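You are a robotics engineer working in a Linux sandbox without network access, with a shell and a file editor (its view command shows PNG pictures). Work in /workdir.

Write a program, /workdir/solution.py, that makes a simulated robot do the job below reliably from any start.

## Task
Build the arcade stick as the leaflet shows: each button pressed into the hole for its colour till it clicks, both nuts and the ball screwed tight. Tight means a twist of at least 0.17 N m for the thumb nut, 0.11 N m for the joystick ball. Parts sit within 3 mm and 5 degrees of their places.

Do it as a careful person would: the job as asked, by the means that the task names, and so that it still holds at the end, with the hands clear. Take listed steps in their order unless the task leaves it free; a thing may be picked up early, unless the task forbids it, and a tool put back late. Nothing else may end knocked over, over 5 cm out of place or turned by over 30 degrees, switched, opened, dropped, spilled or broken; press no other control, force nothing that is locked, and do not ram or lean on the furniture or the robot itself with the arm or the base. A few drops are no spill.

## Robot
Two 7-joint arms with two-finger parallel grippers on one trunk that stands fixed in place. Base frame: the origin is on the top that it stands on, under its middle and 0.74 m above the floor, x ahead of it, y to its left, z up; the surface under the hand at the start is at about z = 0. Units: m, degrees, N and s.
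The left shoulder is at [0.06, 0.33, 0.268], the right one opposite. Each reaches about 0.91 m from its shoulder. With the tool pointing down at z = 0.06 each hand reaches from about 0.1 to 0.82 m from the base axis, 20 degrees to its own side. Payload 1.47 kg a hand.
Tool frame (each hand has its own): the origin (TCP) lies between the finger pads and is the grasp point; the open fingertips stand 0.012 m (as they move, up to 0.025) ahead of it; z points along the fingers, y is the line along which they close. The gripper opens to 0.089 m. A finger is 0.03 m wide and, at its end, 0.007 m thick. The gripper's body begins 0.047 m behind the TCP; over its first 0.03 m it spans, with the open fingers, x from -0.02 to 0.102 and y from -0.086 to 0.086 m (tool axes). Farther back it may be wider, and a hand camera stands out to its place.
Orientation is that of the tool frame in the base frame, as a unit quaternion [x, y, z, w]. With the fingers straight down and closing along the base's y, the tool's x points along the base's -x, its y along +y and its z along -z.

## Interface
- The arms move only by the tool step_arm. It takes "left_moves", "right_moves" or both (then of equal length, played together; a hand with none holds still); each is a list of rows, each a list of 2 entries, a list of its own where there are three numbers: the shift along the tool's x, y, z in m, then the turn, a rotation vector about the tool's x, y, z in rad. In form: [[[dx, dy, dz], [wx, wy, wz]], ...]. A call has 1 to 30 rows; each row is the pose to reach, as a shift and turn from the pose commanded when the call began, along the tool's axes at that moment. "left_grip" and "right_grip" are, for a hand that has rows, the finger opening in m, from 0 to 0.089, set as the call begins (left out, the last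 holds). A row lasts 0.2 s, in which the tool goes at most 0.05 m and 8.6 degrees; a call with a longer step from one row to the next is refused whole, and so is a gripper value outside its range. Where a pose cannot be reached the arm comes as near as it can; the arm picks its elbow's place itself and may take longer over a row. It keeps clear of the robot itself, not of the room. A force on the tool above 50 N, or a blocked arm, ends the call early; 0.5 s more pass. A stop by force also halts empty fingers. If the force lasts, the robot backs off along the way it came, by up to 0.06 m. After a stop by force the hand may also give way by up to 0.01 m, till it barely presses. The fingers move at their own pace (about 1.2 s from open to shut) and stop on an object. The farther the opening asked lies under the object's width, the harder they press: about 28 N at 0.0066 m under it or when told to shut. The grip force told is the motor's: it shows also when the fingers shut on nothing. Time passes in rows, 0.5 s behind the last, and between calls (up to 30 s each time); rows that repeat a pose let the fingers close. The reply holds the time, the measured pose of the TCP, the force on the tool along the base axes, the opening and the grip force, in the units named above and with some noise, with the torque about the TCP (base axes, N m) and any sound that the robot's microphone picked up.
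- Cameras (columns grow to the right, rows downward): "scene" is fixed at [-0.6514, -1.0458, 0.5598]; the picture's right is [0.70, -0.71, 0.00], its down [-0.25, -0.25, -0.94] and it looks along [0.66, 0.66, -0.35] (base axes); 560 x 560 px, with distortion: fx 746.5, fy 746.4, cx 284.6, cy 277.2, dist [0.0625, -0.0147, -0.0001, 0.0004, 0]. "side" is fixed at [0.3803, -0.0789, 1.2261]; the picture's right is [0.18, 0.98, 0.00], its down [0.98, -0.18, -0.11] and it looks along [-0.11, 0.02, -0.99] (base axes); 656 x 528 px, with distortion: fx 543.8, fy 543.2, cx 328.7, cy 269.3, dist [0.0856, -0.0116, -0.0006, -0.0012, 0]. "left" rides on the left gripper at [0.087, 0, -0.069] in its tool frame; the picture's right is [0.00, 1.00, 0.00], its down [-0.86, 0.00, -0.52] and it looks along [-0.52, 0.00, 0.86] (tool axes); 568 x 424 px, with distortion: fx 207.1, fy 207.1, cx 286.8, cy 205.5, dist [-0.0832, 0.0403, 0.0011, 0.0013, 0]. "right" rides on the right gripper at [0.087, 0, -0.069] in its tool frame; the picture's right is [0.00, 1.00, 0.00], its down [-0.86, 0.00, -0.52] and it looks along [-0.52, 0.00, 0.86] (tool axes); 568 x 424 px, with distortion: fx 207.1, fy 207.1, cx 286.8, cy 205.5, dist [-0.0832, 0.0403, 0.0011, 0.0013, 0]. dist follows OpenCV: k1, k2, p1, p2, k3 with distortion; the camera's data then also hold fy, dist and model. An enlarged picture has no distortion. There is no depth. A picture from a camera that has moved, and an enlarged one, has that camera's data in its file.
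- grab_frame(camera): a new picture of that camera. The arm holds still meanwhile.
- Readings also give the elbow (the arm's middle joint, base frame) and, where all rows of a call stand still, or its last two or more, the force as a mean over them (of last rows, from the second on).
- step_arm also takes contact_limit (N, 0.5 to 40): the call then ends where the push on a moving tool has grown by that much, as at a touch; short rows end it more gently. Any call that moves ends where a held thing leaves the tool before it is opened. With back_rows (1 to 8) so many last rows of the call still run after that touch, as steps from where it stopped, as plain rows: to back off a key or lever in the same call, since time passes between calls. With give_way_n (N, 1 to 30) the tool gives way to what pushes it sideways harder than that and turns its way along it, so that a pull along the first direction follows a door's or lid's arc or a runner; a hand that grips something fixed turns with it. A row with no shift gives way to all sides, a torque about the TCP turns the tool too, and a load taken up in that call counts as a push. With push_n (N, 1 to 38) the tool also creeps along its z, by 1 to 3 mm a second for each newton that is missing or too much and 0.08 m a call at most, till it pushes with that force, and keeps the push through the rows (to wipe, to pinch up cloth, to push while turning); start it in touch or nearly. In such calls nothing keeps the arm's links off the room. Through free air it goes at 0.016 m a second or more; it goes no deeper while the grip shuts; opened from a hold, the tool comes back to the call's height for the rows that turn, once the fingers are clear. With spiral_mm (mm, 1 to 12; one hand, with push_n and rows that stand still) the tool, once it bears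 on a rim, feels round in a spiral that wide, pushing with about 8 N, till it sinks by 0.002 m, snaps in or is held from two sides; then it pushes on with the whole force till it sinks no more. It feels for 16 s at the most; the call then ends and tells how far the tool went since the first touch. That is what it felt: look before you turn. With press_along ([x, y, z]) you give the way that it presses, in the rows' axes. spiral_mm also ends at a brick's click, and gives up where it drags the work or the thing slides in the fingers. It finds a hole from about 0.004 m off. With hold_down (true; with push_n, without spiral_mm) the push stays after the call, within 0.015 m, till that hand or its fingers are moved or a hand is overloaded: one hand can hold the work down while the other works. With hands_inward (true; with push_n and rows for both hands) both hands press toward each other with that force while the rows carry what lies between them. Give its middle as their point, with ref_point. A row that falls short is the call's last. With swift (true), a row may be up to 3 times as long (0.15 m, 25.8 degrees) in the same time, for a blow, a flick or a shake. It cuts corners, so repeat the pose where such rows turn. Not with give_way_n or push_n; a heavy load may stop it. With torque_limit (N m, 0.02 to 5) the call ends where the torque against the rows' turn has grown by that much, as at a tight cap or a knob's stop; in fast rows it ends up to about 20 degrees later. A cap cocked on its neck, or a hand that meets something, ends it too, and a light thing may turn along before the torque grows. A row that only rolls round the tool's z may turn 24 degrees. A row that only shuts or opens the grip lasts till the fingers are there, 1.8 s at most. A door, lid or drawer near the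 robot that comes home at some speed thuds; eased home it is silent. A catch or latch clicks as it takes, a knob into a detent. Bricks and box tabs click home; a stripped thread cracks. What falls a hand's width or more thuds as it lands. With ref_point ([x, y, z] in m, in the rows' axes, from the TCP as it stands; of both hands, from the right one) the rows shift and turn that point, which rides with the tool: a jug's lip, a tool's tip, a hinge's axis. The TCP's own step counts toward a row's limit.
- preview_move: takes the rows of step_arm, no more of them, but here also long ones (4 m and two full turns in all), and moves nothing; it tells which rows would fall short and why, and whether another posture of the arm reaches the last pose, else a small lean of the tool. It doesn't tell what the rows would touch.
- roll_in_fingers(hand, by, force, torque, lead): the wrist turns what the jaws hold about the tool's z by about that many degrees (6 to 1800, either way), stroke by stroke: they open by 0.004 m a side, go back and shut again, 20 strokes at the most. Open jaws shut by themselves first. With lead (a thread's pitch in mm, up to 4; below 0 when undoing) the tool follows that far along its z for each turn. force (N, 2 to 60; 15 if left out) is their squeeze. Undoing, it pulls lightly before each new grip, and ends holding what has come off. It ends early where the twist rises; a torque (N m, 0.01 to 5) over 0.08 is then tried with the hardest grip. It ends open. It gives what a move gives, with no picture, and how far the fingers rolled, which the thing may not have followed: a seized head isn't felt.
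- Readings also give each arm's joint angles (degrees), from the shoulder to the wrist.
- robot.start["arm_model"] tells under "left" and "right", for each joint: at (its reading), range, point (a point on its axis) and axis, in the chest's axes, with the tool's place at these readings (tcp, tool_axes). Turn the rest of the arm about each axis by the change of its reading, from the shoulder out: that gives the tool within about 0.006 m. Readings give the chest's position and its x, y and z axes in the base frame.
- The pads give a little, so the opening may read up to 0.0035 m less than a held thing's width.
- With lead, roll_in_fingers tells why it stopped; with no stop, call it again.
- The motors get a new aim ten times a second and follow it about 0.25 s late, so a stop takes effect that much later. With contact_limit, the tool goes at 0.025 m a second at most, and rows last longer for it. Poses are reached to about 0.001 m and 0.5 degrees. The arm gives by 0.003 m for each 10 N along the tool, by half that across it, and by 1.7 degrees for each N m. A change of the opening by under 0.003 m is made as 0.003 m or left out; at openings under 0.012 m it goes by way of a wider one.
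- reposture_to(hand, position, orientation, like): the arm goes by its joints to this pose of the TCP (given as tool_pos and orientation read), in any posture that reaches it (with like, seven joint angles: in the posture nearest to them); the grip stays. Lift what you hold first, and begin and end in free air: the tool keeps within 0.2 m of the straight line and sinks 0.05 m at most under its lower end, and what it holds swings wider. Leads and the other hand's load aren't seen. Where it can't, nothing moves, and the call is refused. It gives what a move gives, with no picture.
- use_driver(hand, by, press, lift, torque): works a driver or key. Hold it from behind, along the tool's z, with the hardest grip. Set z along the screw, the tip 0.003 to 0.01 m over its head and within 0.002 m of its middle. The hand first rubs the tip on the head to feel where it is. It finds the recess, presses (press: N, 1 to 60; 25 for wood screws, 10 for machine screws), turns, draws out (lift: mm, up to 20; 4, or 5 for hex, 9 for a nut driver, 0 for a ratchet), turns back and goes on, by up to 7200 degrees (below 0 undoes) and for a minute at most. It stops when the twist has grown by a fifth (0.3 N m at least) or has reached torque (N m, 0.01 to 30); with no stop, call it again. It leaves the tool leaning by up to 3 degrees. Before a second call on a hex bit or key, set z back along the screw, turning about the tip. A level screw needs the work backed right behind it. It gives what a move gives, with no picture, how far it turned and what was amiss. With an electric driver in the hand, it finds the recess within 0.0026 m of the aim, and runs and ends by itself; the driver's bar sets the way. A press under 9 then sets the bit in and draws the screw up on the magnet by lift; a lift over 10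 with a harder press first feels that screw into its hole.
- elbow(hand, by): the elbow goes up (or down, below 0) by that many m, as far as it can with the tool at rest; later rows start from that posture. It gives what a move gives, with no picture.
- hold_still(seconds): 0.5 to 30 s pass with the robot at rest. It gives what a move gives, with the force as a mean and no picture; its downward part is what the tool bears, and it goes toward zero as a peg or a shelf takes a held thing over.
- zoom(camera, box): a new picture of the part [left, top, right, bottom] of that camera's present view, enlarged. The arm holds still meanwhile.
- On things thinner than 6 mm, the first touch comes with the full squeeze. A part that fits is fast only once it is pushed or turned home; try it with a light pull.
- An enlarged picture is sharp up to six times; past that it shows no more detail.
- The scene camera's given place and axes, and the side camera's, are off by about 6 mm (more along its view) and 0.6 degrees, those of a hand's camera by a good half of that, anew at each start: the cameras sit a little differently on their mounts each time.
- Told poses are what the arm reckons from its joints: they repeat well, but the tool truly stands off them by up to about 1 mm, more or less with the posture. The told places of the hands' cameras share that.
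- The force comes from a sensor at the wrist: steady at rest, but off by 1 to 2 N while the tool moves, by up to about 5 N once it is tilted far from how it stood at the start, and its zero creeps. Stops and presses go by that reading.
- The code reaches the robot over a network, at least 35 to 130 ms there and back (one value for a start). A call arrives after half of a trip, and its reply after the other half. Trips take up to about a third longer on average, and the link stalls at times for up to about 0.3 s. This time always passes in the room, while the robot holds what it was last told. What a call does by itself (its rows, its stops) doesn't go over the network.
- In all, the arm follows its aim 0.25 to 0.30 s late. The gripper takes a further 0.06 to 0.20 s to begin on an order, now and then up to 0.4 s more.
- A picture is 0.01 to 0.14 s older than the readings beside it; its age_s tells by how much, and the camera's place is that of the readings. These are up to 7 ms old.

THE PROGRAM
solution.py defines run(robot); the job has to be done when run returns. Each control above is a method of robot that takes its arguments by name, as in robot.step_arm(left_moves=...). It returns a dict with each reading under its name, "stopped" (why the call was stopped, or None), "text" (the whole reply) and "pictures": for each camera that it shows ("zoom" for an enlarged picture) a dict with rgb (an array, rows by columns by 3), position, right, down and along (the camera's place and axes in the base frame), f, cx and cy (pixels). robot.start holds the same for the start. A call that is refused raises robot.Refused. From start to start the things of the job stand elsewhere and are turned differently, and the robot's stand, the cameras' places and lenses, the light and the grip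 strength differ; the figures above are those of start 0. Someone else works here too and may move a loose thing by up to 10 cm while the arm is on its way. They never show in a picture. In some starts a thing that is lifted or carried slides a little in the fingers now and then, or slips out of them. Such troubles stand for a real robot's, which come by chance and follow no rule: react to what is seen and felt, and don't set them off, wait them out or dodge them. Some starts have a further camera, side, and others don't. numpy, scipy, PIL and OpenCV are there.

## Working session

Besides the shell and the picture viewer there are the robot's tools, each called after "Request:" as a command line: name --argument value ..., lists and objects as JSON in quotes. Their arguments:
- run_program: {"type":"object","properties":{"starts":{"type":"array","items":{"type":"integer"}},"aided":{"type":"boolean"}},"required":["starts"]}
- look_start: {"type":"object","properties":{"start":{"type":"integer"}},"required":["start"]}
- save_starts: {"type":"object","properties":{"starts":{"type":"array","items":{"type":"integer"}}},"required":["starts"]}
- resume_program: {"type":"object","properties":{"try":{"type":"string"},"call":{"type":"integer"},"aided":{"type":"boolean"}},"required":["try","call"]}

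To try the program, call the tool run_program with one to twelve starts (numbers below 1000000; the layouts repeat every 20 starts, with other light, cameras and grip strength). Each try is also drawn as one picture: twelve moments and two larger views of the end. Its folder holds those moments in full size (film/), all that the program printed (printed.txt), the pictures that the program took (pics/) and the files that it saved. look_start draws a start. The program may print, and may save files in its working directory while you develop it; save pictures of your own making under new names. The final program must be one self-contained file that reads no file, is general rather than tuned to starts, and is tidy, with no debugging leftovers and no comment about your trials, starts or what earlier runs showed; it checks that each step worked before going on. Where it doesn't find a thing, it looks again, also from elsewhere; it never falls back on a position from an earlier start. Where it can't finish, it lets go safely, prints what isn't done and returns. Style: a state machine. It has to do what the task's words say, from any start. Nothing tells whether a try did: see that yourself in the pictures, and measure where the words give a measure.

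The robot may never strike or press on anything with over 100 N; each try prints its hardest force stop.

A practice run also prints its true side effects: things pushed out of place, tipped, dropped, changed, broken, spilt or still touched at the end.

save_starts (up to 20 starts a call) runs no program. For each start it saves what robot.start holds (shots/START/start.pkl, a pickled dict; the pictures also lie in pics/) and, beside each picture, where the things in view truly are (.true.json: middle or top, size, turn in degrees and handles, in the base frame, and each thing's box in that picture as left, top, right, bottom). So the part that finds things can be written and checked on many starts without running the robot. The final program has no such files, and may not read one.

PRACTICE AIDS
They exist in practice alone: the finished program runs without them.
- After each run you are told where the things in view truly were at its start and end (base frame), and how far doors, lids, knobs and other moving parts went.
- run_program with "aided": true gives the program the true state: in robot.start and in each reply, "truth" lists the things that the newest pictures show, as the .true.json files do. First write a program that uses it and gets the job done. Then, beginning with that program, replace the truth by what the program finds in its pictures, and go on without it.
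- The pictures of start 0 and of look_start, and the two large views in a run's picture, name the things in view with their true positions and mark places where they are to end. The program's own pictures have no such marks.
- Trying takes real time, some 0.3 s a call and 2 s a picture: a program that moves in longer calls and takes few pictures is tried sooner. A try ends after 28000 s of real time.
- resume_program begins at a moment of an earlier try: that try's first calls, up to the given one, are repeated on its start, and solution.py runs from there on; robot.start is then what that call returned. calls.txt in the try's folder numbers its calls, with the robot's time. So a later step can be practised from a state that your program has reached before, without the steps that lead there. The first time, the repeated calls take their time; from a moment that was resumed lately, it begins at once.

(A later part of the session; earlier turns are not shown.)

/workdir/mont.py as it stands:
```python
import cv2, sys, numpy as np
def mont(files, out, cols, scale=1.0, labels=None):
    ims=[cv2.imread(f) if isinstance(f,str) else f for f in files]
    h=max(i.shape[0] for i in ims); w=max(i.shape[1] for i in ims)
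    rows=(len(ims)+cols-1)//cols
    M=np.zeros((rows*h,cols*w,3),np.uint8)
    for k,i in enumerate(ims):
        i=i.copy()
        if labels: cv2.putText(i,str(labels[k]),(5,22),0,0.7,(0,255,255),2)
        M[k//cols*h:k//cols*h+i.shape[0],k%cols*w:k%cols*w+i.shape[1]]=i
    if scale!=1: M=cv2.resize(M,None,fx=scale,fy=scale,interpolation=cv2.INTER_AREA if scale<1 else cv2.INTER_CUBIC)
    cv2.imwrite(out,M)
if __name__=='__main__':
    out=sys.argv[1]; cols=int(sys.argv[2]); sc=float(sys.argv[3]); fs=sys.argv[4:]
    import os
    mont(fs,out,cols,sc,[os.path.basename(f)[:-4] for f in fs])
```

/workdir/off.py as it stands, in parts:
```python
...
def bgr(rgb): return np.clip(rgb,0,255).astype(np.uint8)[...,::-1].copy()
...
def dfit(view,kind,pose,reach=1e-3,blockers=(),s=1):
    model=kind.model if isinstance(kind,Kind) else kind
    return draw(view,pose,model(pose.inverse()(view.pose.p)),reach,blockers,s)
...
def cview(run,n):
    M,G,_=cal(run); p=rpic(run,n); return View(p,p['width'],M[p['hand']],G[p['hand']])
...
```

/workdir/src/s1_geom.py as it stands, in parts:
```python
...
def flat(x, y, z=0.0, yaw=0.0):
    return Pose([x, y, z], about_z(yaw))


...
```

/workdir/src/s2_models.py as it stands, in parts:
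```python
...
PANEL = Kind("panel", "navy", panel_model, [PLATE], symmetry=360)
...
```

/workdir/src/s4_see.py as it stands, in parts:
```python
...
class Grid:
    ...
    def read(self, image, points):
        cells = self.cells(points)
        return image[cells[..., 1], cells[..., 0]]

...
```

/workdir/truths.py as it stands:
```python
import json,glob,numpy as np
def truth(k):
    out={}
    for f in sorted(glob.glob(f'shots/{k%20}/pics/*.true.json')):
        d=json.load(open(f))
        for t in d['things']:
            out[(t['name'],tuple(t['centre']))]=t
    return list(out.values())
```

```bash
cd /workdir && cat > t1.py <<'EOF'
exec(open('off.py').read())
r='030_start85'
C=flat(.2501,-.1016,-.0005,-90.4); P=flat(.2504,-.1022,.0654,-90.6)
ims=[dfit(cview(r,170),case_model,C),dfit(cview(r,190),PANEL,P),bgr(cview(r,226).rgb),bgr(cview(r,200).rgb)]
mont(ims,'my/a.png',2,1.15,['170','190','226','200'])
EOF
python3 t1.py
```

```text
(no output)
```

View /workdir/my/a.png

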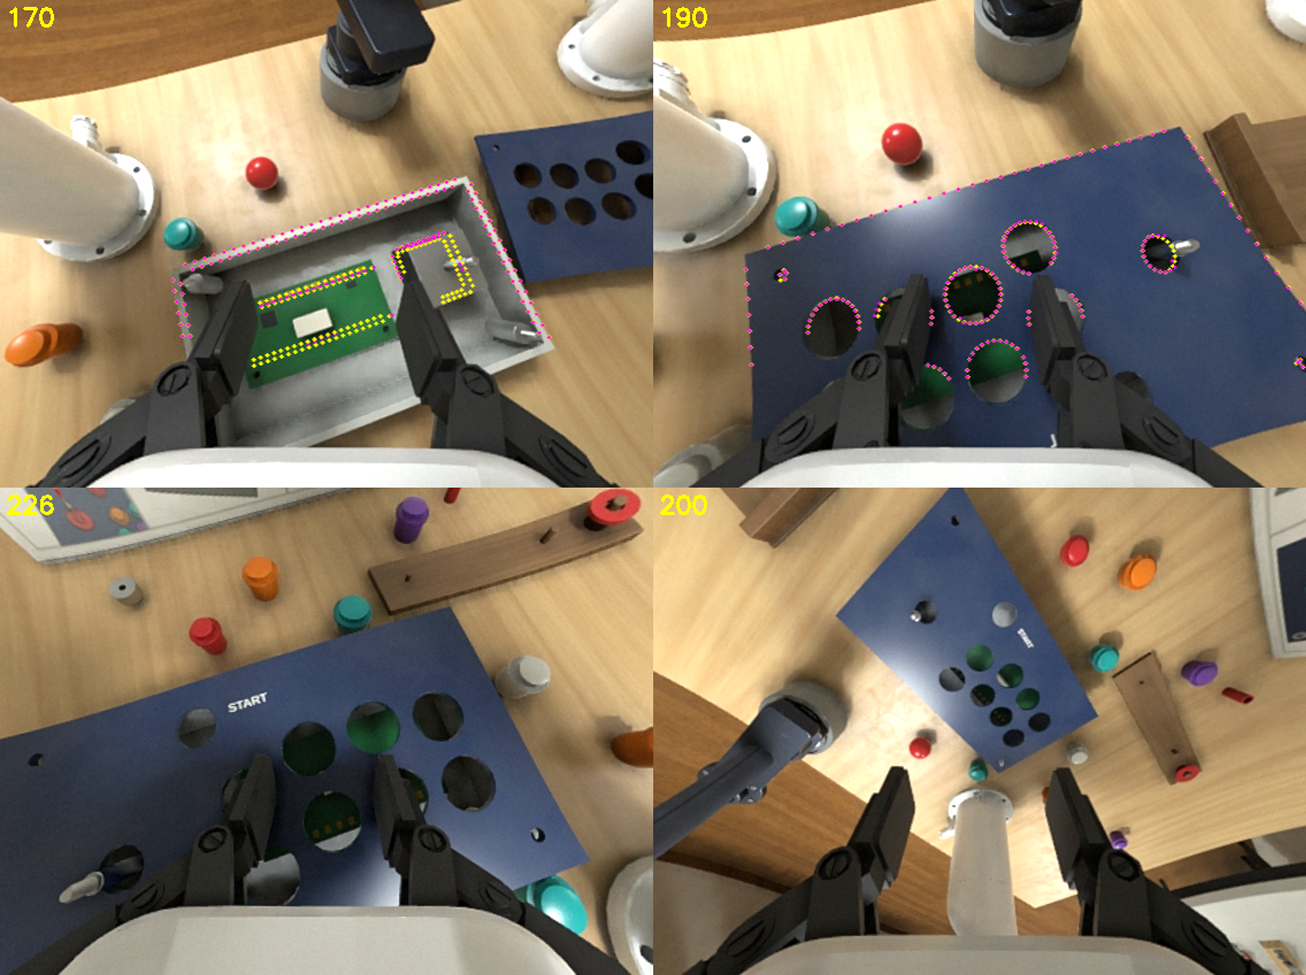

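```bash
cd /workdir && grep -n "TROUBLE\|== APPROACH\|>>  add\|left the tool" runs/030_start81/log.txt | sed -n '18,200p' | cut -c1-175 | sed 's/: stopped in row.*//; s/seats True swing 0.0 //'
```

```text
112:== APPROACH after #84 board left cost 0.5 from [392.9 528.8   8.3] yaw 115.6 tilt 6.9 to [248.9 159.8  11. ] yaw -90.4 tilt 0.0
157:== APPROACH after #114 joystick left cost 2.6 from [395.  296.7  -0.9] yaw 77.5 tilt 0.0 to [239.7 286.3   8.3] yaw -90.2 tilt 0.0
202:== APPROACH after #145 panel left cost 5.0 seats True swing -60 from [192.9 543.8  28.5] yaw -101.3 tilt 0.0 to [247.4 199.6  50.5] yaw -90.2 tilt 0.0
207:!! TROUBLE approach the left arm finds no way to its place
211:== APPROACH after #150 panel left cost 5.3 seats True swing 60 from [192.9 543.8  28.5] yaw -101.3 tilt 0.0 to [247.4 199.6  50.5] yaw -90.2 tilt 0.0
261:== APPROACH after #184 thumb nut left cost 1.0 from [327.4 -74.5  -1.7] yaw 120.0 tilt 0.0 to [310.8 322.5  50.2] yaw -105.1 tilt 0.0
359:== APPROACH after #257 thumb nut right cost 0.9 from [ 220.7 -140.4   -1.7] yaw -150.0 tilt 0.0 to [185.4  78.7  50.9] yaw -29.9 tilt 0.0
456:== APPROACH after #331 start button left cost 1.1 from [ 298.7 -149.9   -1.8] yaw 135.0 tilt 0.0 to [301.2 235.2  29.1] yaw -164.8 tilt 0.0
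505:== APPROACH after #363 orange button right cost 2.9 from [ 496.5 -148.2   -3. ] yaw 105.0 tilt 0.0 to [252.1 215.   29.9] yaw -104.6 tilt 0.0
534:#385 716s step r  p 333.8,-55.9,55.5 q 40,4,5,146,-1,31,38 F -0,0,-0 w 0.0/23 stopped in row 12 (right hand): the held thing left the tool
535:!! TROUBLE carry the right hand was stopped short
545:>>  add orange button [332.1 -84.4  -0.7] yaw 0.0 tilt 0.0
547:>>  add thumb nut [120.4 -50.1  11.8] yaw 0.0 tilt 0.0
553:== APPROACH after #397 orange button left cost 1.0 from [332.1 -84.4  -0.7] yaw 105.0 tilt 0.0 to [252.1 215.   29.9] yaw -179.6 tilt 0.0
567:!! TROUBLE locate the orange button is not where it was
576:>>  add orange button [ 320.4 -173.5    0.3] yaw 0.0 tilt 0.0
580:== APPROACH after #415 orange button left cost 1.0 from [ 320.4 -173.5    0.3] yaw 120.0 tilt 0.0 to [252.1 215.   29.9] yaw -179.6 tilt 0.0
627:== APPROACH after #445 teal button left cost 1.0 from [164.7 -14.1  -0. ] yaw 75.0 tilt 0.0 to [267.1 177.4  29.7] yaw 135.5 tilt 0.0
677:== APPROACH after #478 white button left cost 1.2 from [436.8 114.5  -0.7] yaw 90.0 tilt 0.0 to [267.5 139.8  29.8] yaw 105.4 tilt 0.0
726:== APPROACH after #510 purple button right cost 1.0 from [  77.8 -123.2   -1.4] yaw -105.0 tilt 0.0 to [260.4 103.2  29.7] yaw -104.6 tilt 0.0
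776:== APPROACH after #543 teal button left cost 4.1 from [ 320.2 -243.    -0.9] yaw 120.0 tilt 0.0 to [211.6 215.9  29.3] yaw 0.1 tilt 0.0
828:== APPROACH after #578 purple button left cost 6.2 seats False swing 0.0 from [ 78.2 201.4  -1. ] yaw 75.0 tilt 0.0 to [ 70. 120.   0.] yaw 105.1 tilt 0.0
853:#596 1003s step l  p 77.7,127.1,59.2 q 81,-6,2,156,3,61,2 F -0,-0,1 w 0.0/21 stopped in row 7 (left hand): the held thing left the tool
854:!! TROUBLE carry the left hand was stopped short
866:>>  add purple button [257.7 103.9  30.2] yaw -120.1 tilt 0.5
868:== APPROACH after #605 purple button left cost 3.6 from [257.7 103.9  30.2] yaw 104.9 tilt 0.5 to [225.9 179.2  29.2] yaw -164.9 tilt 0.0
876:>>  add purple button [237.4  54.9  12.8] yaw -59.4 tilt 83.7
889:!! TROUBLE pick the purple button does not come up
894:#623 1059s step l  p 307.5,107.4,117.8 q 45,-17,-3,154,-2,42,-35 F 0,0,1 w 0.0/22 stopped in row 5 (left hand): the held thing left the tool
895:!! TROUBLE carry the left hand was stopped short
900:== APPROACH after #625 purple button left cost 17.5 seats False swing 0.0 from [237.4  54.9  12.8] yaw 135.0 tilt 83.7 to [250. -80.   0.] yaw 30.1 tilt 0.0
918:!! TROUBLE locate the left hand was stopped short
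922:== APPROACH after #641 purple button left cost 17.6 seats False swing 0.0 from [237.4  54.9  12.8] yaw 135.0 tilt 83.7 to [250. -80.   0.] yaw 30.1 tilt 0.0
939:!! TROUBLE locate the left hand was stopped short
943:== APPROACH after #656 purple button left cost 17.6 seats False swing 0.0 from [237.4  54.9  12.8] yaw 135.0 tilt 83.7 to [250. -80.   0.] yaw 30.1 tilt 0.0
960:!! TROUBLE locate the left hand was stopped short
964:== APPROACH after #671 purple button left cost 17.6 seats False swing 0.0 from [237.4  54.9  12.8] yaw 135.0 tilt 83.7 to [250. -80.   0.] yaw 30.1 tilt 0.0
975:!! TROUBLE locate the left hand was stopped short
979:== APPROACH after #680 purple button left cost 17.6 seats False swing 0.0 from [237.4  54.9  12.8] yaw 135.0 tilt 83.7 to [250. -80.   0.] yaw 30.1 tilt 0.0
990:!! TROUBLE locate the left hand was stopped short
994:== APPROACH after #689 purple button left cost 17.6 seats False swing 0.0 from [237.4  54.9  12.8] yaw 135.0 tilt 83.7 to [250. -80.   0.] yaw 30.1 tilt 0.0
1007:!! TROUBLE locate the purple button is not where it was
1022:>>  add purple button [272.   96.2  30.4] yaw 0.0 tilt 0.0
1024:== APPROACH after #711 purple button left cost 4.0 from [272.   96.2  30.4] yaw 135.0 tilt 0.0 to [225.9 179.2  29.2] yaw 15.1 tilt 0.0
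1041:!! TROUBLE pick the fingers met something on their way to the purple button
1056:>>  add purple button [271.8  96.3  29.6] yaw 0.0 tilt 0.0
1058:== APPROACH after #735 purple button left cost 4.5 from [271.8  96.3  29.6] yaw 180.0 tilt 0.0 to [225.9 179.2  29.2] yaw 15.1 tilt 0.0
1073:!! TROUBLE pick the fingers met something on their way to the purple button
```

```bash
cd /workdir && wc -l src/* && cat src/s8_job.py
```

```text
   481 src/s1_geom.py
   275 src/s2_models.py
   237 src/s3_arm.py
   274 src/s4_see.py
   104 src/s5_scene.py
   260 src/s6_plan.py
   204 src/s7_pilot.py
   461 src/s8_job.py
  2296 total


# ---------------------------------------------------------------- the job

class State(Enum):
    PREPARE = auto()
    CALIBRATE = auto()
    SURVEY = auto()
    CHOOSE = auto()
    SEARCH = auto()
    FIND_BORE = auto()
    APPROACH = auto()
    LOCATE = auto()
    PICK = auto()
    CARRY = auto()
    SET_DOWN = auto()
    ALIGN = auto()
    INSERT = auto()
    PRESS = auto()
    THREAD = auto()
    TIGHTEN = auto()
    COME_BACK = auto()
    CHECK = auto()
    RECOVER = auto()
    STOP = auto()
    DONE = auto()


# Heights of a part's foot over its seat in mm: for each look on its way in, and once it has entered.
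WAY_IN = {BOARD: ([16], 1.8), JOYSTICK: ([14], 2.5), PANEL: ([48, 16], 2.5), THUMB_NUT: ([15], 6.5),
          SHAFT_SLEEVE: ([47], 2.5), DUST_WASHER: ([42, 28], 2.5), BALL: ([13], 4.8),
          **{kind: ([26], 16) for kind in (START, *BUTTONS.values())}}
PATIENCE = 10


class Job:
    """The state machine. Each state is a method that returns the next state; any Trouble leads to RECOVER."""

    def __init__(self, robot):
        self.arms = [Arm(robot, name) for name in ("left", "right")]
        self.scene = Scene([arm.base for arm in self.arms])
        self.planner = Planner(self.arms, self.scene)
        self.pilot = Pilot(self.planner)
        self.scout = Scout(self.pilot)
        self.state, self.interrupted = State.PREPARE, None
        self.troubles = 0
        self.steps = []
        self.part = self.move = None
        self.grip = None  # the tool's pose in the frame of the held part
        self.goal = None  # where that part is to go; in the case's frame if it is a seat
        self.tries = 0  # at the seat, in this grip
        self.last_seen = None  # where the part of this step was last
        self.ball_is_askew = False

    def run(self):
        while self.state is not State.DONE:
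            try:
                self.state = getattr(self, self.state.name.lower())()
            except Trouble as trouble:
                print(f"{self.state.name}: {trouble}")
                if self.state not in (State.RECOVER, State.COME_BACK):
                    self.interrupted = self.state
                self.state = State.RECOVER

    @property
    def arm(self):
        return self.move.arm

    @property
    def kind(self):
        return self.part.kind

    @property
    def step(self):
        return self.steps[len(self.scene.seated)]

    @property
    def held(self):
        """The pose of the part in the hand."""
        return self.arm.tool @ self.grip.inverse()

    @property
    def target(self):
        return self.scene.case @ self.goal if self.move.seats else self.goal

    @property
    def height(self):
        """Of the held part over its target."""
        return self.held.p[2] - self.target.p[2]

    # ------------------------------------------------------------ getting to know the table

    def prepare(self):
        for arm in self.arms:
            azimuth, radius, _ = arm.bearing(arm.aim)
            arm.move(Pose(arm.polar(azimuth, min(radius, 0.38), LOOKOUT_Z).p, arm.aim.R))
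        for arm, side in zip(self.arms, (1, -1)):
            for azimuth in (-65, -35, -80, -10):
                if self.pilot.visit(arm, arm.polar(side * azimuth, 0.36, LOOKOUT_Z, 0, 22)):
                    self.scene.case = find_case(arm.look())
                    if self.scene.case is not None:
                        return State.CALIBRATE
        raise Trouble("the case is not in sight")

    def calibrate(self):
        """Each camera's offset and colour cast, from views all round the case."""
        for arm in self.arms:
            azimuth, radius, _ = arm.bearing(self.scene.case)
            radius = np.clip(radius, 0.27, 0.56)
            while gap(arm.polar(azimuth, radius, 0).p, self.planner.other(arm).base) < 0.28:
                radius -= 0.02
            views = []
            for turn, z in ((0, 0.24), (120, 0.24), (60, 0.15), (-60, 0.15), (-120, 0.24), (90, 0.2), (-90, 0.2)):
                lookout = arm.polar(azimuth, radius, z, turn)
                if len(views) < 5 + self.troubles and self.pilot.visit(arm, lookout, at_once=bool(views)):
                    views.append(arm.look())
            arm.mount, self.scene.case = measure_mount(views, self.scene.case)
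            arm.gains = table_gains(views, self.scene.case)
        self.scene.erase(self.scene.case, [CASE])
        return State.SURVEY

    def survey(self):
        for arm in self.arms[::-1]:
            for lookout in self.scout.lookouts(arm):
                if self.pilot.visit(arm, lookout):
                    self.scout.look(arm)
        if self.scout.hues is None and not self.scout.search(lambda: self.scout.hues, self.scene.case.p):
            print("The leaflet's colour plan can't be read.")
            return State.STOP
        self.steps = leaflet_steps(self.scout.hues)
        return State.CHOOSE

    def search(self):
        """Looks for the part of this step: round where it was last, and everywhere if no other of its kind is at hand."""
        kind, scout = self.step.kind, self.scout
        scout.lost, scout.dismissed = kind, []
        if self.last_seen is not None:
            scout.search_round(Part(kind, self.scene.case @ self.step.pose), self.last_seen)
        if not self.candidates() and not scout.search(self.candidates, self.scene.case.p if self.last_seen is None else self.last_seen):
            print(f"No {kind.name} is to be found.")
            return State.STOP
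        return State.FIND_BORE if kind is BALL else State.CHOOSE

    def find_bore(self):
        """A ball that hides its bore counts as upright; if that has proved wrong, it is given a quarter turn."""
        ball = self.candidates()[0]
        if not self.scout.find_bore(ball) and self.ball_is_askew:
            ball.pose = Pose(ball.pose(2 * BALL_CENTRE), tipped(0, 180))
        self.ball_is_askew = False
        return State.CHOOSE

    # ------------------------------------------------------------ fetching a part

    def choose(self):
        if len(self.scene.seated) == len(self.steps):
            return State.STOP
        parts, seat = self.candidates(), self.scene.case @ self.step.pose
        if not parts:
            return State.SEARCH
        if self.step.kind in LAID_IN and self.sits(parts[0].pose, self.step.kind, seat):
            self.scene.loose.remove(parts[0])
            return self.next_step()
        parts = [part for part in parts if self.scene.over_case(part.pose.p)] or parts
        plans = [(self.planner.plan(part, seat), part) for part in parts]
        plans = [(move, part) for move, part in plans if move is not None]
        if not plans:
            self.scene.loose = [part for part in self.scene.loose if part not in parts]
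            self.last_seen, self.planner.failed = parts[0].pose.p, []
            raise Trouble(f"no grip brings the {self.step.kind.name} to its seat")
        self.move, self.part = min(plans, key=lambda plan: plan[0].cost)
        self.part.pose, self.last_seen = self.move.start, self.move.start.p
        self.goal = self.scene.case.inverse() @ self.move.goal if self.move.seats else self.move.goal
        return State.APPROACH

    def approach(self):
        arm, grasp = self.arm, self.move.grasp
        if self.kind is PANEL and not self.scene.over_case(self.part.pose.p):
            self.pilot.travel(arm, self.target @ grasp.tool, 70 * MM, grasp.swing, opening=grasp.opening)
            self.measure_case([arm.look()])
        height = (60 if self.kind is PANEL else 90) * MM
        self.pilot.travel(arm, self.part.pose @ grasp.tool, height, grasp.swing, opening=grasp.opening)
        return State.LOCATE

    def locate(self):
        """Looks round, and measures the part from two heights."""
        kind, part = self.kind, self.part
        self.scout.look(self.arm)
        blockers = self.scene.assembly() if self.scene.over_case(part.pose.p) else ()
        views = [self.close_up(part.pose, 20 * MM)]
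        guesses = either_way(part.pose) if kind in (BOARD, PANEL) else [part.pose]
        fit = best_fit(kind.model, guesses, views, lying_freedom(kind, part.pose), 6 * MM, blockers)
        if fit.support > 0.5 and difference(fit.pose, part.pose)[1] > 90:
            part.pose = fit.pose
            return State.CHOOSE
        if fit.support > 0.5:
            self.arm.move((fit.pose @ self.move.grasp.tool).raised((25 if kind is PANEL else 35) * MM), contact_limit=8)
            views.append(self.close_up(fit.pose, 12 * MM))
            fit = fit_model(kind.model, fit.pose, views, lying_freedom(kind, part.pose), 2.5 * MM, blockers)
        self.scene.loose = [other for other in self.scene.loose if other is not part]
        if fit.support <= 0.5:
            raise Trouble(f"the {kind.name} is not where it was")
        part.pose = fit.pose
        return State.PICK

    def pick(self):
        arm, grasp = self.arm, self.move.grasp
        tool = self.part.pose @ grasp.tool
        if not arm.feel(tool, 6) and difference(arm.tool, tool)[0] > 2 * MM:
            raise Trouble(f"the fingers met something on their way to the {self.kind.name}")
        arm.grip(0)
        if not arm.holds or abs(arm.width - grasp.width) > 6 * MM:
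            raise Trouble(f"the fingers did not close on the {self.kind.name} as meant")
        self.grip, self.tries = grasp.tool, 0
        if not arm.feel(arm.aim.raised((7 if self.kind in SMALL_KINDS else 12) * MM), 12):
            raise Trouble(f"the {self.kind.name} does not come up")
        self.measure_grip(self.close_up(self.held, 12 * MM))
        return State.CARRY

    def carry(self):
        height = WAY_IN[self.kind][0][0] if self.move.seats else 14
        self.pilot.travel(self.arm, self.target @ self.grip, height * MM, self.move.grasp.swing, (self.part, self.grip))
        return State.ALIGN if self.move.seats else State.SET_DOWN

    def set_down(self):
        self.arm.feel((self.target @ self.grip).raised(-8 * MM), 4)
        self.expect_hold()
        self.last_seen = self.held(self.kind.middle)
        self.let_go()
        return State.SEARCH

    # ------------------------------------------------------------ putting it in

    def align(self):
        """Measures the seat and the part in the hand, and centres the one over the other."""
        for height in WAY_IN[self.kind][0]:
            self.arm.move((self.target @ self.grip).raised(height * MM), speed=0.05)
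            self.expect_hold()
            views = [self.arm.look()]
            if self.kind is not PANEL:
                views.append(self.arm.zoom(np.vstack([self.held(self.kind.skin), self.target.p]), 20 * MM))
            self.measure_grip(views[-1])
            if self.kind is not PANEL:
                self.measure_case(views)
            if gap(self.held.p, self.target.p) > 6 * MM:
                return State.CARRY
            self.arm.move((self.target @ self.grip).raised((height - 2) * MM), speed=0.03)
        return State.INSERT

    def insert(self):
        arm, entered = self.arm, WAY_IN[self.kind][1] * MM
        self.tries += 1
        arm.clicks = 0
        arm.feel((self.target @ self.grip).raised(-4 * MM), 5)
        self.expect_hold()
        if self.height > entered and self.kind in SMALL_KINDS:
            arm.push([arm.aim] * 3, 8, spiral_mm=2.5)
            self.expect_hold()
        if self.height > entered:
            raise Trouble(f"the {self.kind.name} stands {self.height / MM:.1f} mm over its seat")
        return State.CHECK if self.kind in LAID_IN else State.THREAD if self.kind in TIGHT else State.PRESS

    def press(self):
        for force in (14, 22, 30, 38, 38):
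            if not self.arm.clicks:
                self.arm.push([self.arm.aim] * 8, force, give_way_n=3)
        if not self.arm.clicks and not self.is_fast():
            raise Trouble(f"the {self.kind.name} does not click")
        return State.CHECK

    def thread(self):
        """Turns the part under a light push, stroke by stroke, till its thread has caught."""
        arm = self.arm
        for _ in range(4):
            if not arm.holds:
                self.turn_back(look=True)
                arm.grip(0)
                self.expect_hold()
            axis = Pose([self.grip.inverse().p[0], 0, 0])
            arm.push([arm.aim @ axis @ flat(0, 0, 0, turn) @ axis.inverse() for turn in range(8, THREAD_STROKE + 1, 8)], 4)
            if self.is_fast():
                return State.TIGHTEN
            arm.feel(arm.aim.raised(-12 * MM), 3)
            arm.grip(self.move.grasp.width + 10 * MM)
        arm.grip(0)
        raise Trouble(f"the thread of the {self.kind.name} does not catch")

    def tighten(self):
        for stroke in range(24):
            self.turn_back(look=stroke % 3 == 0)
            if self.arm.roll(THREAD_STROKE, TIGHT[self.kind]):
                return State.CHECK
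        raise Trouble(f"the {self.kind.name} does not get tight")

    def come_back(self):
        """Leaves a part on its thread and returns to it in a fresh posture."""
        arm, grasp = self.arm, self.move.grasp
        part = flat(*self.target.p[:2], np.clip(self.held.p[2] - self.target.p[2], 0, 5 * MM) + self.target.p[2], self.target.yaw)
        arm.grip(grasp.width + 10 * MM)
        self.pilot.travel(arm, part @ grasp.tool, 35 * MM, opening=grasp.opening)
        self.centre_on(part)
        return self.interrupted

    def check(self):
        """Lets go and sees whether the part sits in its seat; where it doesn't show well, from other sides too."""
        arm, kind = self.arm, self.kind
        self.let_go()
        self.last_seen = self.target.p
        for lookout in [None] + self.scout.lookouts_over(self.target.p, arm):
            if lookout is None or self.pilot.visit(arm, lookout):
                if lookout is not None and kind is not PANEL:
                    self.measure_case([arm.look()])
                view = self.close_up(self.target, 20 * MM)
                fit = fit_model(kind.model, self.target, [view], lying_freedom(kind, self.target), 4 * MM, self.scene.assembly())
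                if fit.support > 0.3 and self.sits(fit.pose, kind, self.target):
                    return self.next_step()
        raise Trouble(f"the {kind.name} does not sit in its seat")

    # ------------------------------------------------------------ when something goes wrong, and the end

    def recover(self):
        self.troubles += 1
        if self.troubles > PATIENCE:
            return State.STOP
        if self.interrupted in (State.PREPARE, State.CALIBRATE):
            return State.PREPARE
        if not self.steps:
            return State.SURVEY
        if self.interrupted in (State.CHOOSE, State.SEARCH, State.FIND_BORE):
            return State.CHOOSE
        arm = self.arm
        if self.grip is None:
            if self.interrupted in (State.APPROACH, State.PICK):
                self.planner.failed.append((arm, self.part.pose @ self.move.grasp.tool))
        elif self.interrupted is State.TIGHTEN or self.interrupted is State.THREAD and not arm.holds:
            return State.COME_BACK
        elif arm.holds:
            return self.retreat()
        else:
            self.last_seen, self.grip = self.held(self.kind.middle), None
        if arm.width < self.move.grasp.opening - 5 * MM:
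            arm.grip(max(arm.width + 4 * MM, release_opening(self.kind, self.move.grasp)))
        arm.glide([arm.aim.raised(np.clip(0.14 - arm.aim.p[2], 0.005, 0.06))], speed=0.1)
        return State.SEARCH if self.scene.lacks(self.kind) else State.CHOOSE

    def retreat(self):
        """With the part still in the hand: tries its seat again, or puts it down for a new grip."""
        arm = self.arm
        at_seat = self.interrupted in (State.INSERT, State.PRESS, State.THREAD)
        arm.feel(arm.aim.raised(max(WAY_IN[self.kind][0][0] * MM - self.height, 0.005) if at_seat else 0.01), 12)
        if at_seat and self.tries < 3:
            return State.ALIGN
        self.ball_is_askew = at_seat and self.kind is BALL
        self.planner.failed.append((arm, self.target @ self.grip))
        rest = self.move.start if self.kind is PANEL else self.planner.rest_near(self.part, arm, self.move.grasp)
        self.move, self.goal = replace(self.move, seats=False), rest
        return State.CARRY

    def stop(self):
        for arm in self.arms:
            try:
                if arm.holds:
                    arm.feel(arm.aim.raised(-arm.aim.p[2]), 4)
                    arm.grip(arm.width + 10 * MM)
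                self.pilot.park(arm)
            except Trouble as trouble:
                print(f"STOP: {trouble}")
        missing = [step.kind.name for step in self.steps[len(self.scene.seated):]] if self.steps else ["every part"]
        print("Not done: " + ", ".join(missing) if missing else "The arcade stick is built.")
        return State.DONE

    # ------------------------------------------------------------ what several states do

    def candidates(self):
        return [part for part in self.scene.loose if part.kind is self.step.kind]

    @staticmethod
    def sits(pose, kind, seat):
        """Whether a part at that pose is in its seat."""
        distance, angle = min((difference(pose, same) for same in kind.same_poses(seat)), key=lambda apart: apart[1])
        return distance < 3.5 * MM and (pose.tilt if kind in SMALL_KINDS else angle) < 4

    def next_step(self):
        self.scene.seated.append(self.step)
        self.troubles, self.planner.failed, self.last_seen, self.scout.lost = 0, [], None, None
        return State.CHOOSE

    def close_up(self, pose, margin):
        return self.arm.look() if self.kind is PANEL else self.arm.zoom(pose(self.kind.skin), margin)

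    def expect_hold(self):
        if not self.arm.holds:
            raise Trouble(f"the {self.kind.name} has left the fingers")

    def measure_grip(self, view):
        """Where the part sits in the fingers; a round one counts as tilted only if that fits clearly better."""
        self.expect_hold()
        guess, kind = self.held, self.kind
        if kind in SMALL_KINDS:
            guess = self.arm.tool @ Pose(self.grip.p, self.move.grasp.tool.R).inverse()
            fit = fit_model(kind.model, guess, [view], freedom((4, 0.7, 3), (0, 0, 0)), 5 * MM)
            if kind is not BALL:
                tilted = fit_model(kind.model, self.held, [view], freedom((4, 0.7, 3), (0, 8, 0)), 5 * MM)
                if difference(tilted.pose, guess)[1] > 3 and tilted.count > 1.15 * fit.count:
                    fit = tilted
        else:
            fit = fit_model(kind.model, guess, [view], freedom((4, 4, 4), (3, 3, 3)), 5 * MM)
        if fit.support < 0.4:
            raise Trouble(f"the {kind.name} doesn't sit in the fingers as it should")
        self.grip = fit.pose.inverse() @ self.arm.tool

    def measure_case(self, views):
        """By its rim and floor while it is open, later by the panel; if it has been moved, all round its place."""
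        scene = self.scene
        model, level = (panel_model, PANEL_Z * MM) if scene.covered else (case_model, 0.0)
        blockers = [body for body in scene.assembly()[1:] if body[1] is not PANEL.hull]
        blockers += [(self.held, self.kind.hull)] if self.grip is not None else []
        guess = flat(*scene.case.p[:2], level, scene.case.yaw)
        fit = fit_model(model, guess, views, freedom((3, 3, 2), (0, 0, 1)), 4 * MM, blockers)
        if fit.support < 0.35:
            shifts = itertools.product(np.arange(-0.1, 0.11, 0.02), repeat=2)
            guesses = [guess @ flat(*shift) for shift in shifts]
            fit = best_fit(model, guesses, views[:1], freedom((10, 10, 1), (0, 0, 5)), 12 * MM, blockers)
        if fit.support < 0.35:
            raise Trouble("the case is not where it was")
        scene.case = fit.pose.raised(-level)

    def is_fast(self):
        """Whether the held part stays in its seat under a light pull."""
        came_off = any(self.arm.feel(self.arm.aim.raised(5 * MM), 4) for _ in range(2))
        self.expect_hold()
        return not came_off

    def turn_back(self, look):
        """Opens the fingers and takes them back for a new stroke."""
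        arm = self.arm
        if arm.holds:
            arm.grip(self.move.grasp.width + 10 * MM)
        back = wrap(self.target.yaw - tool_yaw(arm.aim) - 135) + 135
        arm.spin(back)
        if abs(arm.reading("joint angles")[2]) > 35:
            arm.raise_elbow()
        if look:
            self.centre_on(flat(*self.held.p, self.target.yaw))

    def centre_on(self, guess):
        """Sets the open fingers round the part that stands on its thread."""
        fit = fit_model(self.kind.model, guess, [self.close_up(guess, 12 * MM)], freedom((2, 2, 2), (0, 0, 0)), 4 * MM)
        if fit.support < 0.5:
            self.grip = None
            raise Trouble(f"the {self.kind.name} is not on its thread")
        self.grip = self.move.grasp.tool
        self.arm.feel(fit.pose @ self.grip, 6)

    def let_go(self):
        self.arm.grip(max(self.arm.width, release_opening(self.kind, self.move.grasp)))
        self.grip = None
        self.arm.glide([self.arm.aim.raised((45 if self.kind in SMALL_KINDS else 80) * MM)], speed=0.1)


def run(robot):
    Job(robot).run()
```

```bash
cd /workdir && cat src/s7_pilot.py
```

```text
# ---------------------------------------------------------------- getting about and looking round

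HUB_Z = 0.2
LOOKOUT_Z = 0.33


class Pilot:
    """Takes one hand at a time from place to place, while the other waits aside."""

    def __init__(self, planner):
        self.planner, self.scene, self.router = planner, planner.scene, Router(planner)

    @staticmethod
    def hub(arm, tool):
        """A pose high over the table, near the tool's, where the arm can change its posture."""
        radii = gap([tool.p, tool([0, 0, -0.2])], arm.base)
        outward = max(0.26 - radii.min(), min(0.0, 0.42 - radii.max()))
        return tool.shifted(unit((tool.p - arm.base) * [1, 1, 0]) * outward + UP * max(0.0, HUB_Z - tool.p[2]))

    def follow(self, arm, target, height, load):
        """Goes by rows to that height over target, if they also reach down to it; tells whether they do."""
        for path in self.router.routes(arm, target.raised(height), load):
            if arm.can_follow(path + [target]):
                arm.move(*path, speed=0.2 if load is None else 0.125)
                return True
        return False

    def withdraw(self, arm, load=None):
        """Goes to where the arm can change its posture."""
        hub = self.hub(arm, arm.aim)
        if difference(hub, arm.aim)[0] < 15 * MM:
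            return
        above = arm.aim.raised(hub.p[2] - arm.aim.p[2])
        if not any(self.follow(arm, goal, 0.0, load) for goal in (hub, above)):
            arm.raise_elbow()
            arm.glide(self.router.routes(arm, hub, load)[0])
        if arm.aim.p[2] < HUB_Z - 30 * MM:
            raise Trouble(f"the {arm.name} hand does not get clear")

    def park(self, arm):
        if not arm.parked:
            self.withdraw(arm)
            beside_case = 0.0 if self.scene.case is None else self.scene.case.p[1] + 0.12
            azimuth = -65 if arm.name == "right" else np.degrees(np.arcsin(np.clip(beside_case / 0.38, -0.1, 0.95)))
            arm.reposture(arm.polar(azimuth, 0.38, LOOKOUT_Z))
            arm.parked = True

    def wake(self, arm):
        self.park(self.planner.other(arm))
        arm.parked = False

    def visit(self, arm, lookout, at_once=False):
        """Goes to a pose high over the table; tells whether the arm got there."""
        self.wake(arm)
        if not at_once:
            self.withdraw(arm)
        try:
            arm.reposture(lookout)
        except Trouble:
            return False
        return True

    def travel(self, arm, target, height, swing=0, load=None, opening=None):
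        """Goes to that height over target, in a posture that gets down to it."""
        self.wake(arm)
        if load is not None and self.follow(arm, target, height, load):
            return
        self.withdraw(arm, load)
        if opening is not None and abs(opening - arm.width) > 3 * MM:
            arm.grip(opening)
        hub, posture = self.hub(arm, target), arm.chain.posture(target, swing)
        ways = [(hub, arm.chain.posture(hub, swing)), (target.raised(HUB_Z - target.p[2]), posture)]
        for hub, posture in ways[::-1] if posture is not None and turned_over(posture) else ways:
            try:
                arm.reposture(hub, posture)
            except Trouble:
                if load is not None and not arm.holds:
                    raise
                continue
            if self.follow(arm, target, height, load):
                return
        raise Trouble(f"the {arm.name} arm finds no way to its place")


class Scout:
    """Finds the parts and the leaflet's colour plan, and enters them in the scene."""

    def __init__(self, pilot):
        self.pilot, self.scene, self.arms = pilot, pilot.scene, pilot.planner.arms
        self.hues = None
        self.lost = None  # the kind that may lie in any way, and on the case too
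        self.dismissed = []

    def lookouts(self, arm, radius=0.36, turn=0, lean=22):
        """A fan of poses that overlooks the arm's share of the table."""
        side = 1 if arm.name == "left" else -1
        poses = [arm.polar(side * azimuth, radius, LOOKOUT_Z, turn, lean) for azimuth in range(-75, 101, 25)]
        return [pose for pose in poses if abs(pose.p[1] - self.scene.case.p[1]) < 0.6]

    def arm_for(self, place):
        return min(self.arms, key=lambda arm: self.pilot.planner.distance_cost(arm, place) + arm.parked)

    def lookouts_over(self, place, arm):
        """Poses that look down on place from three sides."""
        azimuth, radius, _ = arm.bearing(Pose(place))
        z = 0.25 if self.lost is PANEL else HUB_Z
        return [arm.polar(azimuth, np.clip(radius, 0.26, 0.52), z, turn) for turn in (0, 120, -120)]

    def look(self, arm):
        view = arm.look()
        self.scene.carve(view)
        self.notice_plates(arm, view)
        for corners in leaflet_plans(view) if self.hues is None else []:
            self.hues = self.hues or read_plan(arm.zoom(corners, 8 * MM))
        self.notice_blobs(arm, view, Grid(view.pose.p - 0.42, view.pose.p + 0.42, 2 * MM), 0)
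        if self.scene.covered and self.lost in SMALL_KINDS and self.scene.lacks(self.lost):
            self.notice_blobs(arm, view, Grid(self.scene.case.p - 0.18, self.scene.case.p + 0.18, 2 * MM), PANEL_Z)

    def notice_plates(self, arm, view):
        for kind, usual, others in ((PANEL, 28, (4, 50, 70)), (BOARD, 8, (20, 45))):
            if self.scene.lacks(kind):
                fit = find_plate(kind, view, [usual], False)
                if kind is self.lost and fit.support < 0.85:
                    fit = find_plate(kind, view, [usual, *others], True)
                if fit.support > 0.6:
                    zoom = arm.zoom(fit.pose(kind.skin), 8 * MM)
                    fit = best_fit(kind.model, either_way(fit.pose), [zoom], lying_freedom(kind, fit.pose), 3 * MM)
                    self.scene.add(Part(kind, fit.pose))

    def notice_blobs(self, arm, view, grid, level):
        """Looks closer at what may be a missing part, and at what has turned up on the bare table."""
        scene = self.scene
        known = scene.bodies() + [(scene.case, [CASE])] * (level == 0)
        for hue, place, area in blobs(view, grid, level * MM, known):
            kinds = [JOYSTICK] if hue == "grey" and area > 2000 else [kind for kind in SMALL_KINDS if kind.hue == hue]
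            if level:
                levels = {kind: (PANEL_Z, PANEL_Z - 21) for kind in kinds if kind is self.lost and scene.over_case(place)}
            else:
                wanted = any(scene.lacks(kind) for kind in kinds) or scene.grid.read(scene.heights, place) == 0
                levels = {kind: kind.rests for kind in kinds if wanted and not scene.over_case(place)}
            if levels and self.is_new(place) and not self.examine(arm, [place], levels, 65 if area > 2000 else 40):
                self.dismissed.append(place)

    def is_new(self, place):
        known = any(gap(part.pose(part.kind.middle), place) < min(part.kind.radius, 35 * MM) + 3 * MM for part in self.scene.loose)
        in_reach = place[0] > -0.08 and min(gap(place, arm.base) for arm in self.arms) < 0.72
        return in_reach and not known and sum(gap(place, other) < 15 * MM for other in self.dismissed) < 3

    def examine(self, arm, places, levels, margin):
        """Enters the part that an enlarged view shows at one of the places; tells whether there is one."""
        on_case = self.scene.over_case(places[0])
        blockers = [body for body in self.scene.assembly() if body[1] in (CASE_HULL, PANEL.hull) and on_case]
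        part = identify(arm.zoom(places, margin * MM), places, levels, self.lost, blockers)
        if part is not None:
            self.scene.add(part)
        return part is not None

    def examine_case(self, arm, seat, near):
        """Looks for the lost part where it makes no patch of its own: at its seat, and in the open case."""
        kind = seat.kind
        if kind in (BOARD, PANEL) or not self.scene.lacks(kind) or not self.scene.over_case(near):
            return
        middle, z = seat.pose(kind.middle), seat.pose.p[2] / MM
        if gap(middle, near) < 50 * MM:
            self.examine(arm, [middle], {kind: (z, z + 4) + (z + 24.5,) * (kind is DUST_WASHER)}, 45)
        if kind is JOYSTICK and self.scene.lacks(kind):
            steps = np.array([0, -14, 14, -28, 28]) * MM
            self.examine(arm, [np.array([near[0] + x, near[1] + y, 0.03]) for x in steps for y in steps], {kind: (11,)}, 45)

    def search_round(self, seat, near):
        """Looks for a lost part round the place where it was last."""
        arm = self.arm_for(near)
        for lookout in self.lookouts_over(near, arm):
            if self.scene.lacks(seat.kind) and self.pilot.visit(arm, lookout):
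                self.look(arm)
                self.examine_case(arm, seat, near)

    def search(self, found, near):
        """Looks from more and more places, first at what lies round near, till found() holds."""
        for radius, turn, lean in ((0.36, 0, 22), (0.30, 0, 0), (0.40, 90, 0), (0.40, -90, 0), (0.42, 180, 15)):
            self.dismissed = []
            for arm in sorted(self.arms, key=lambda arm: gap(arm.base, near)):
                for lookout in sorted(self.lookouts(arm, radius, turn, lean), key=lambda pose: gap(pose.p, near)):
                    if self.pilot.visit(arm, lookout):
                        self.look(arm)
                    if found():
                        return True
        return False

    def find_bore(self, ball):
        """Sets the ball's pose by its bore; tells whether that shows from any side."""
        arm = self.arm_for(ball.pose.p)
        for lookout in self.lookouts_over(ball.pose.p, arm):
            if self.pilot.visit(arm, lookout):
                view = arm.zoom(ball.skin, 10 * MM)
                upright = Pose(ball.pose(BALL_CENTRE) - BALL_CENTRE)
                ball.pose = fit_model(ball_model, upright, [view], freedom((5, 5, 2), (0, 0, 0)), 6 * MM).pose
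                pose = ball_attitude(view, ball.pose)
                if pose is not None:
                    ball.pose = pose
                    return True
        return False
```

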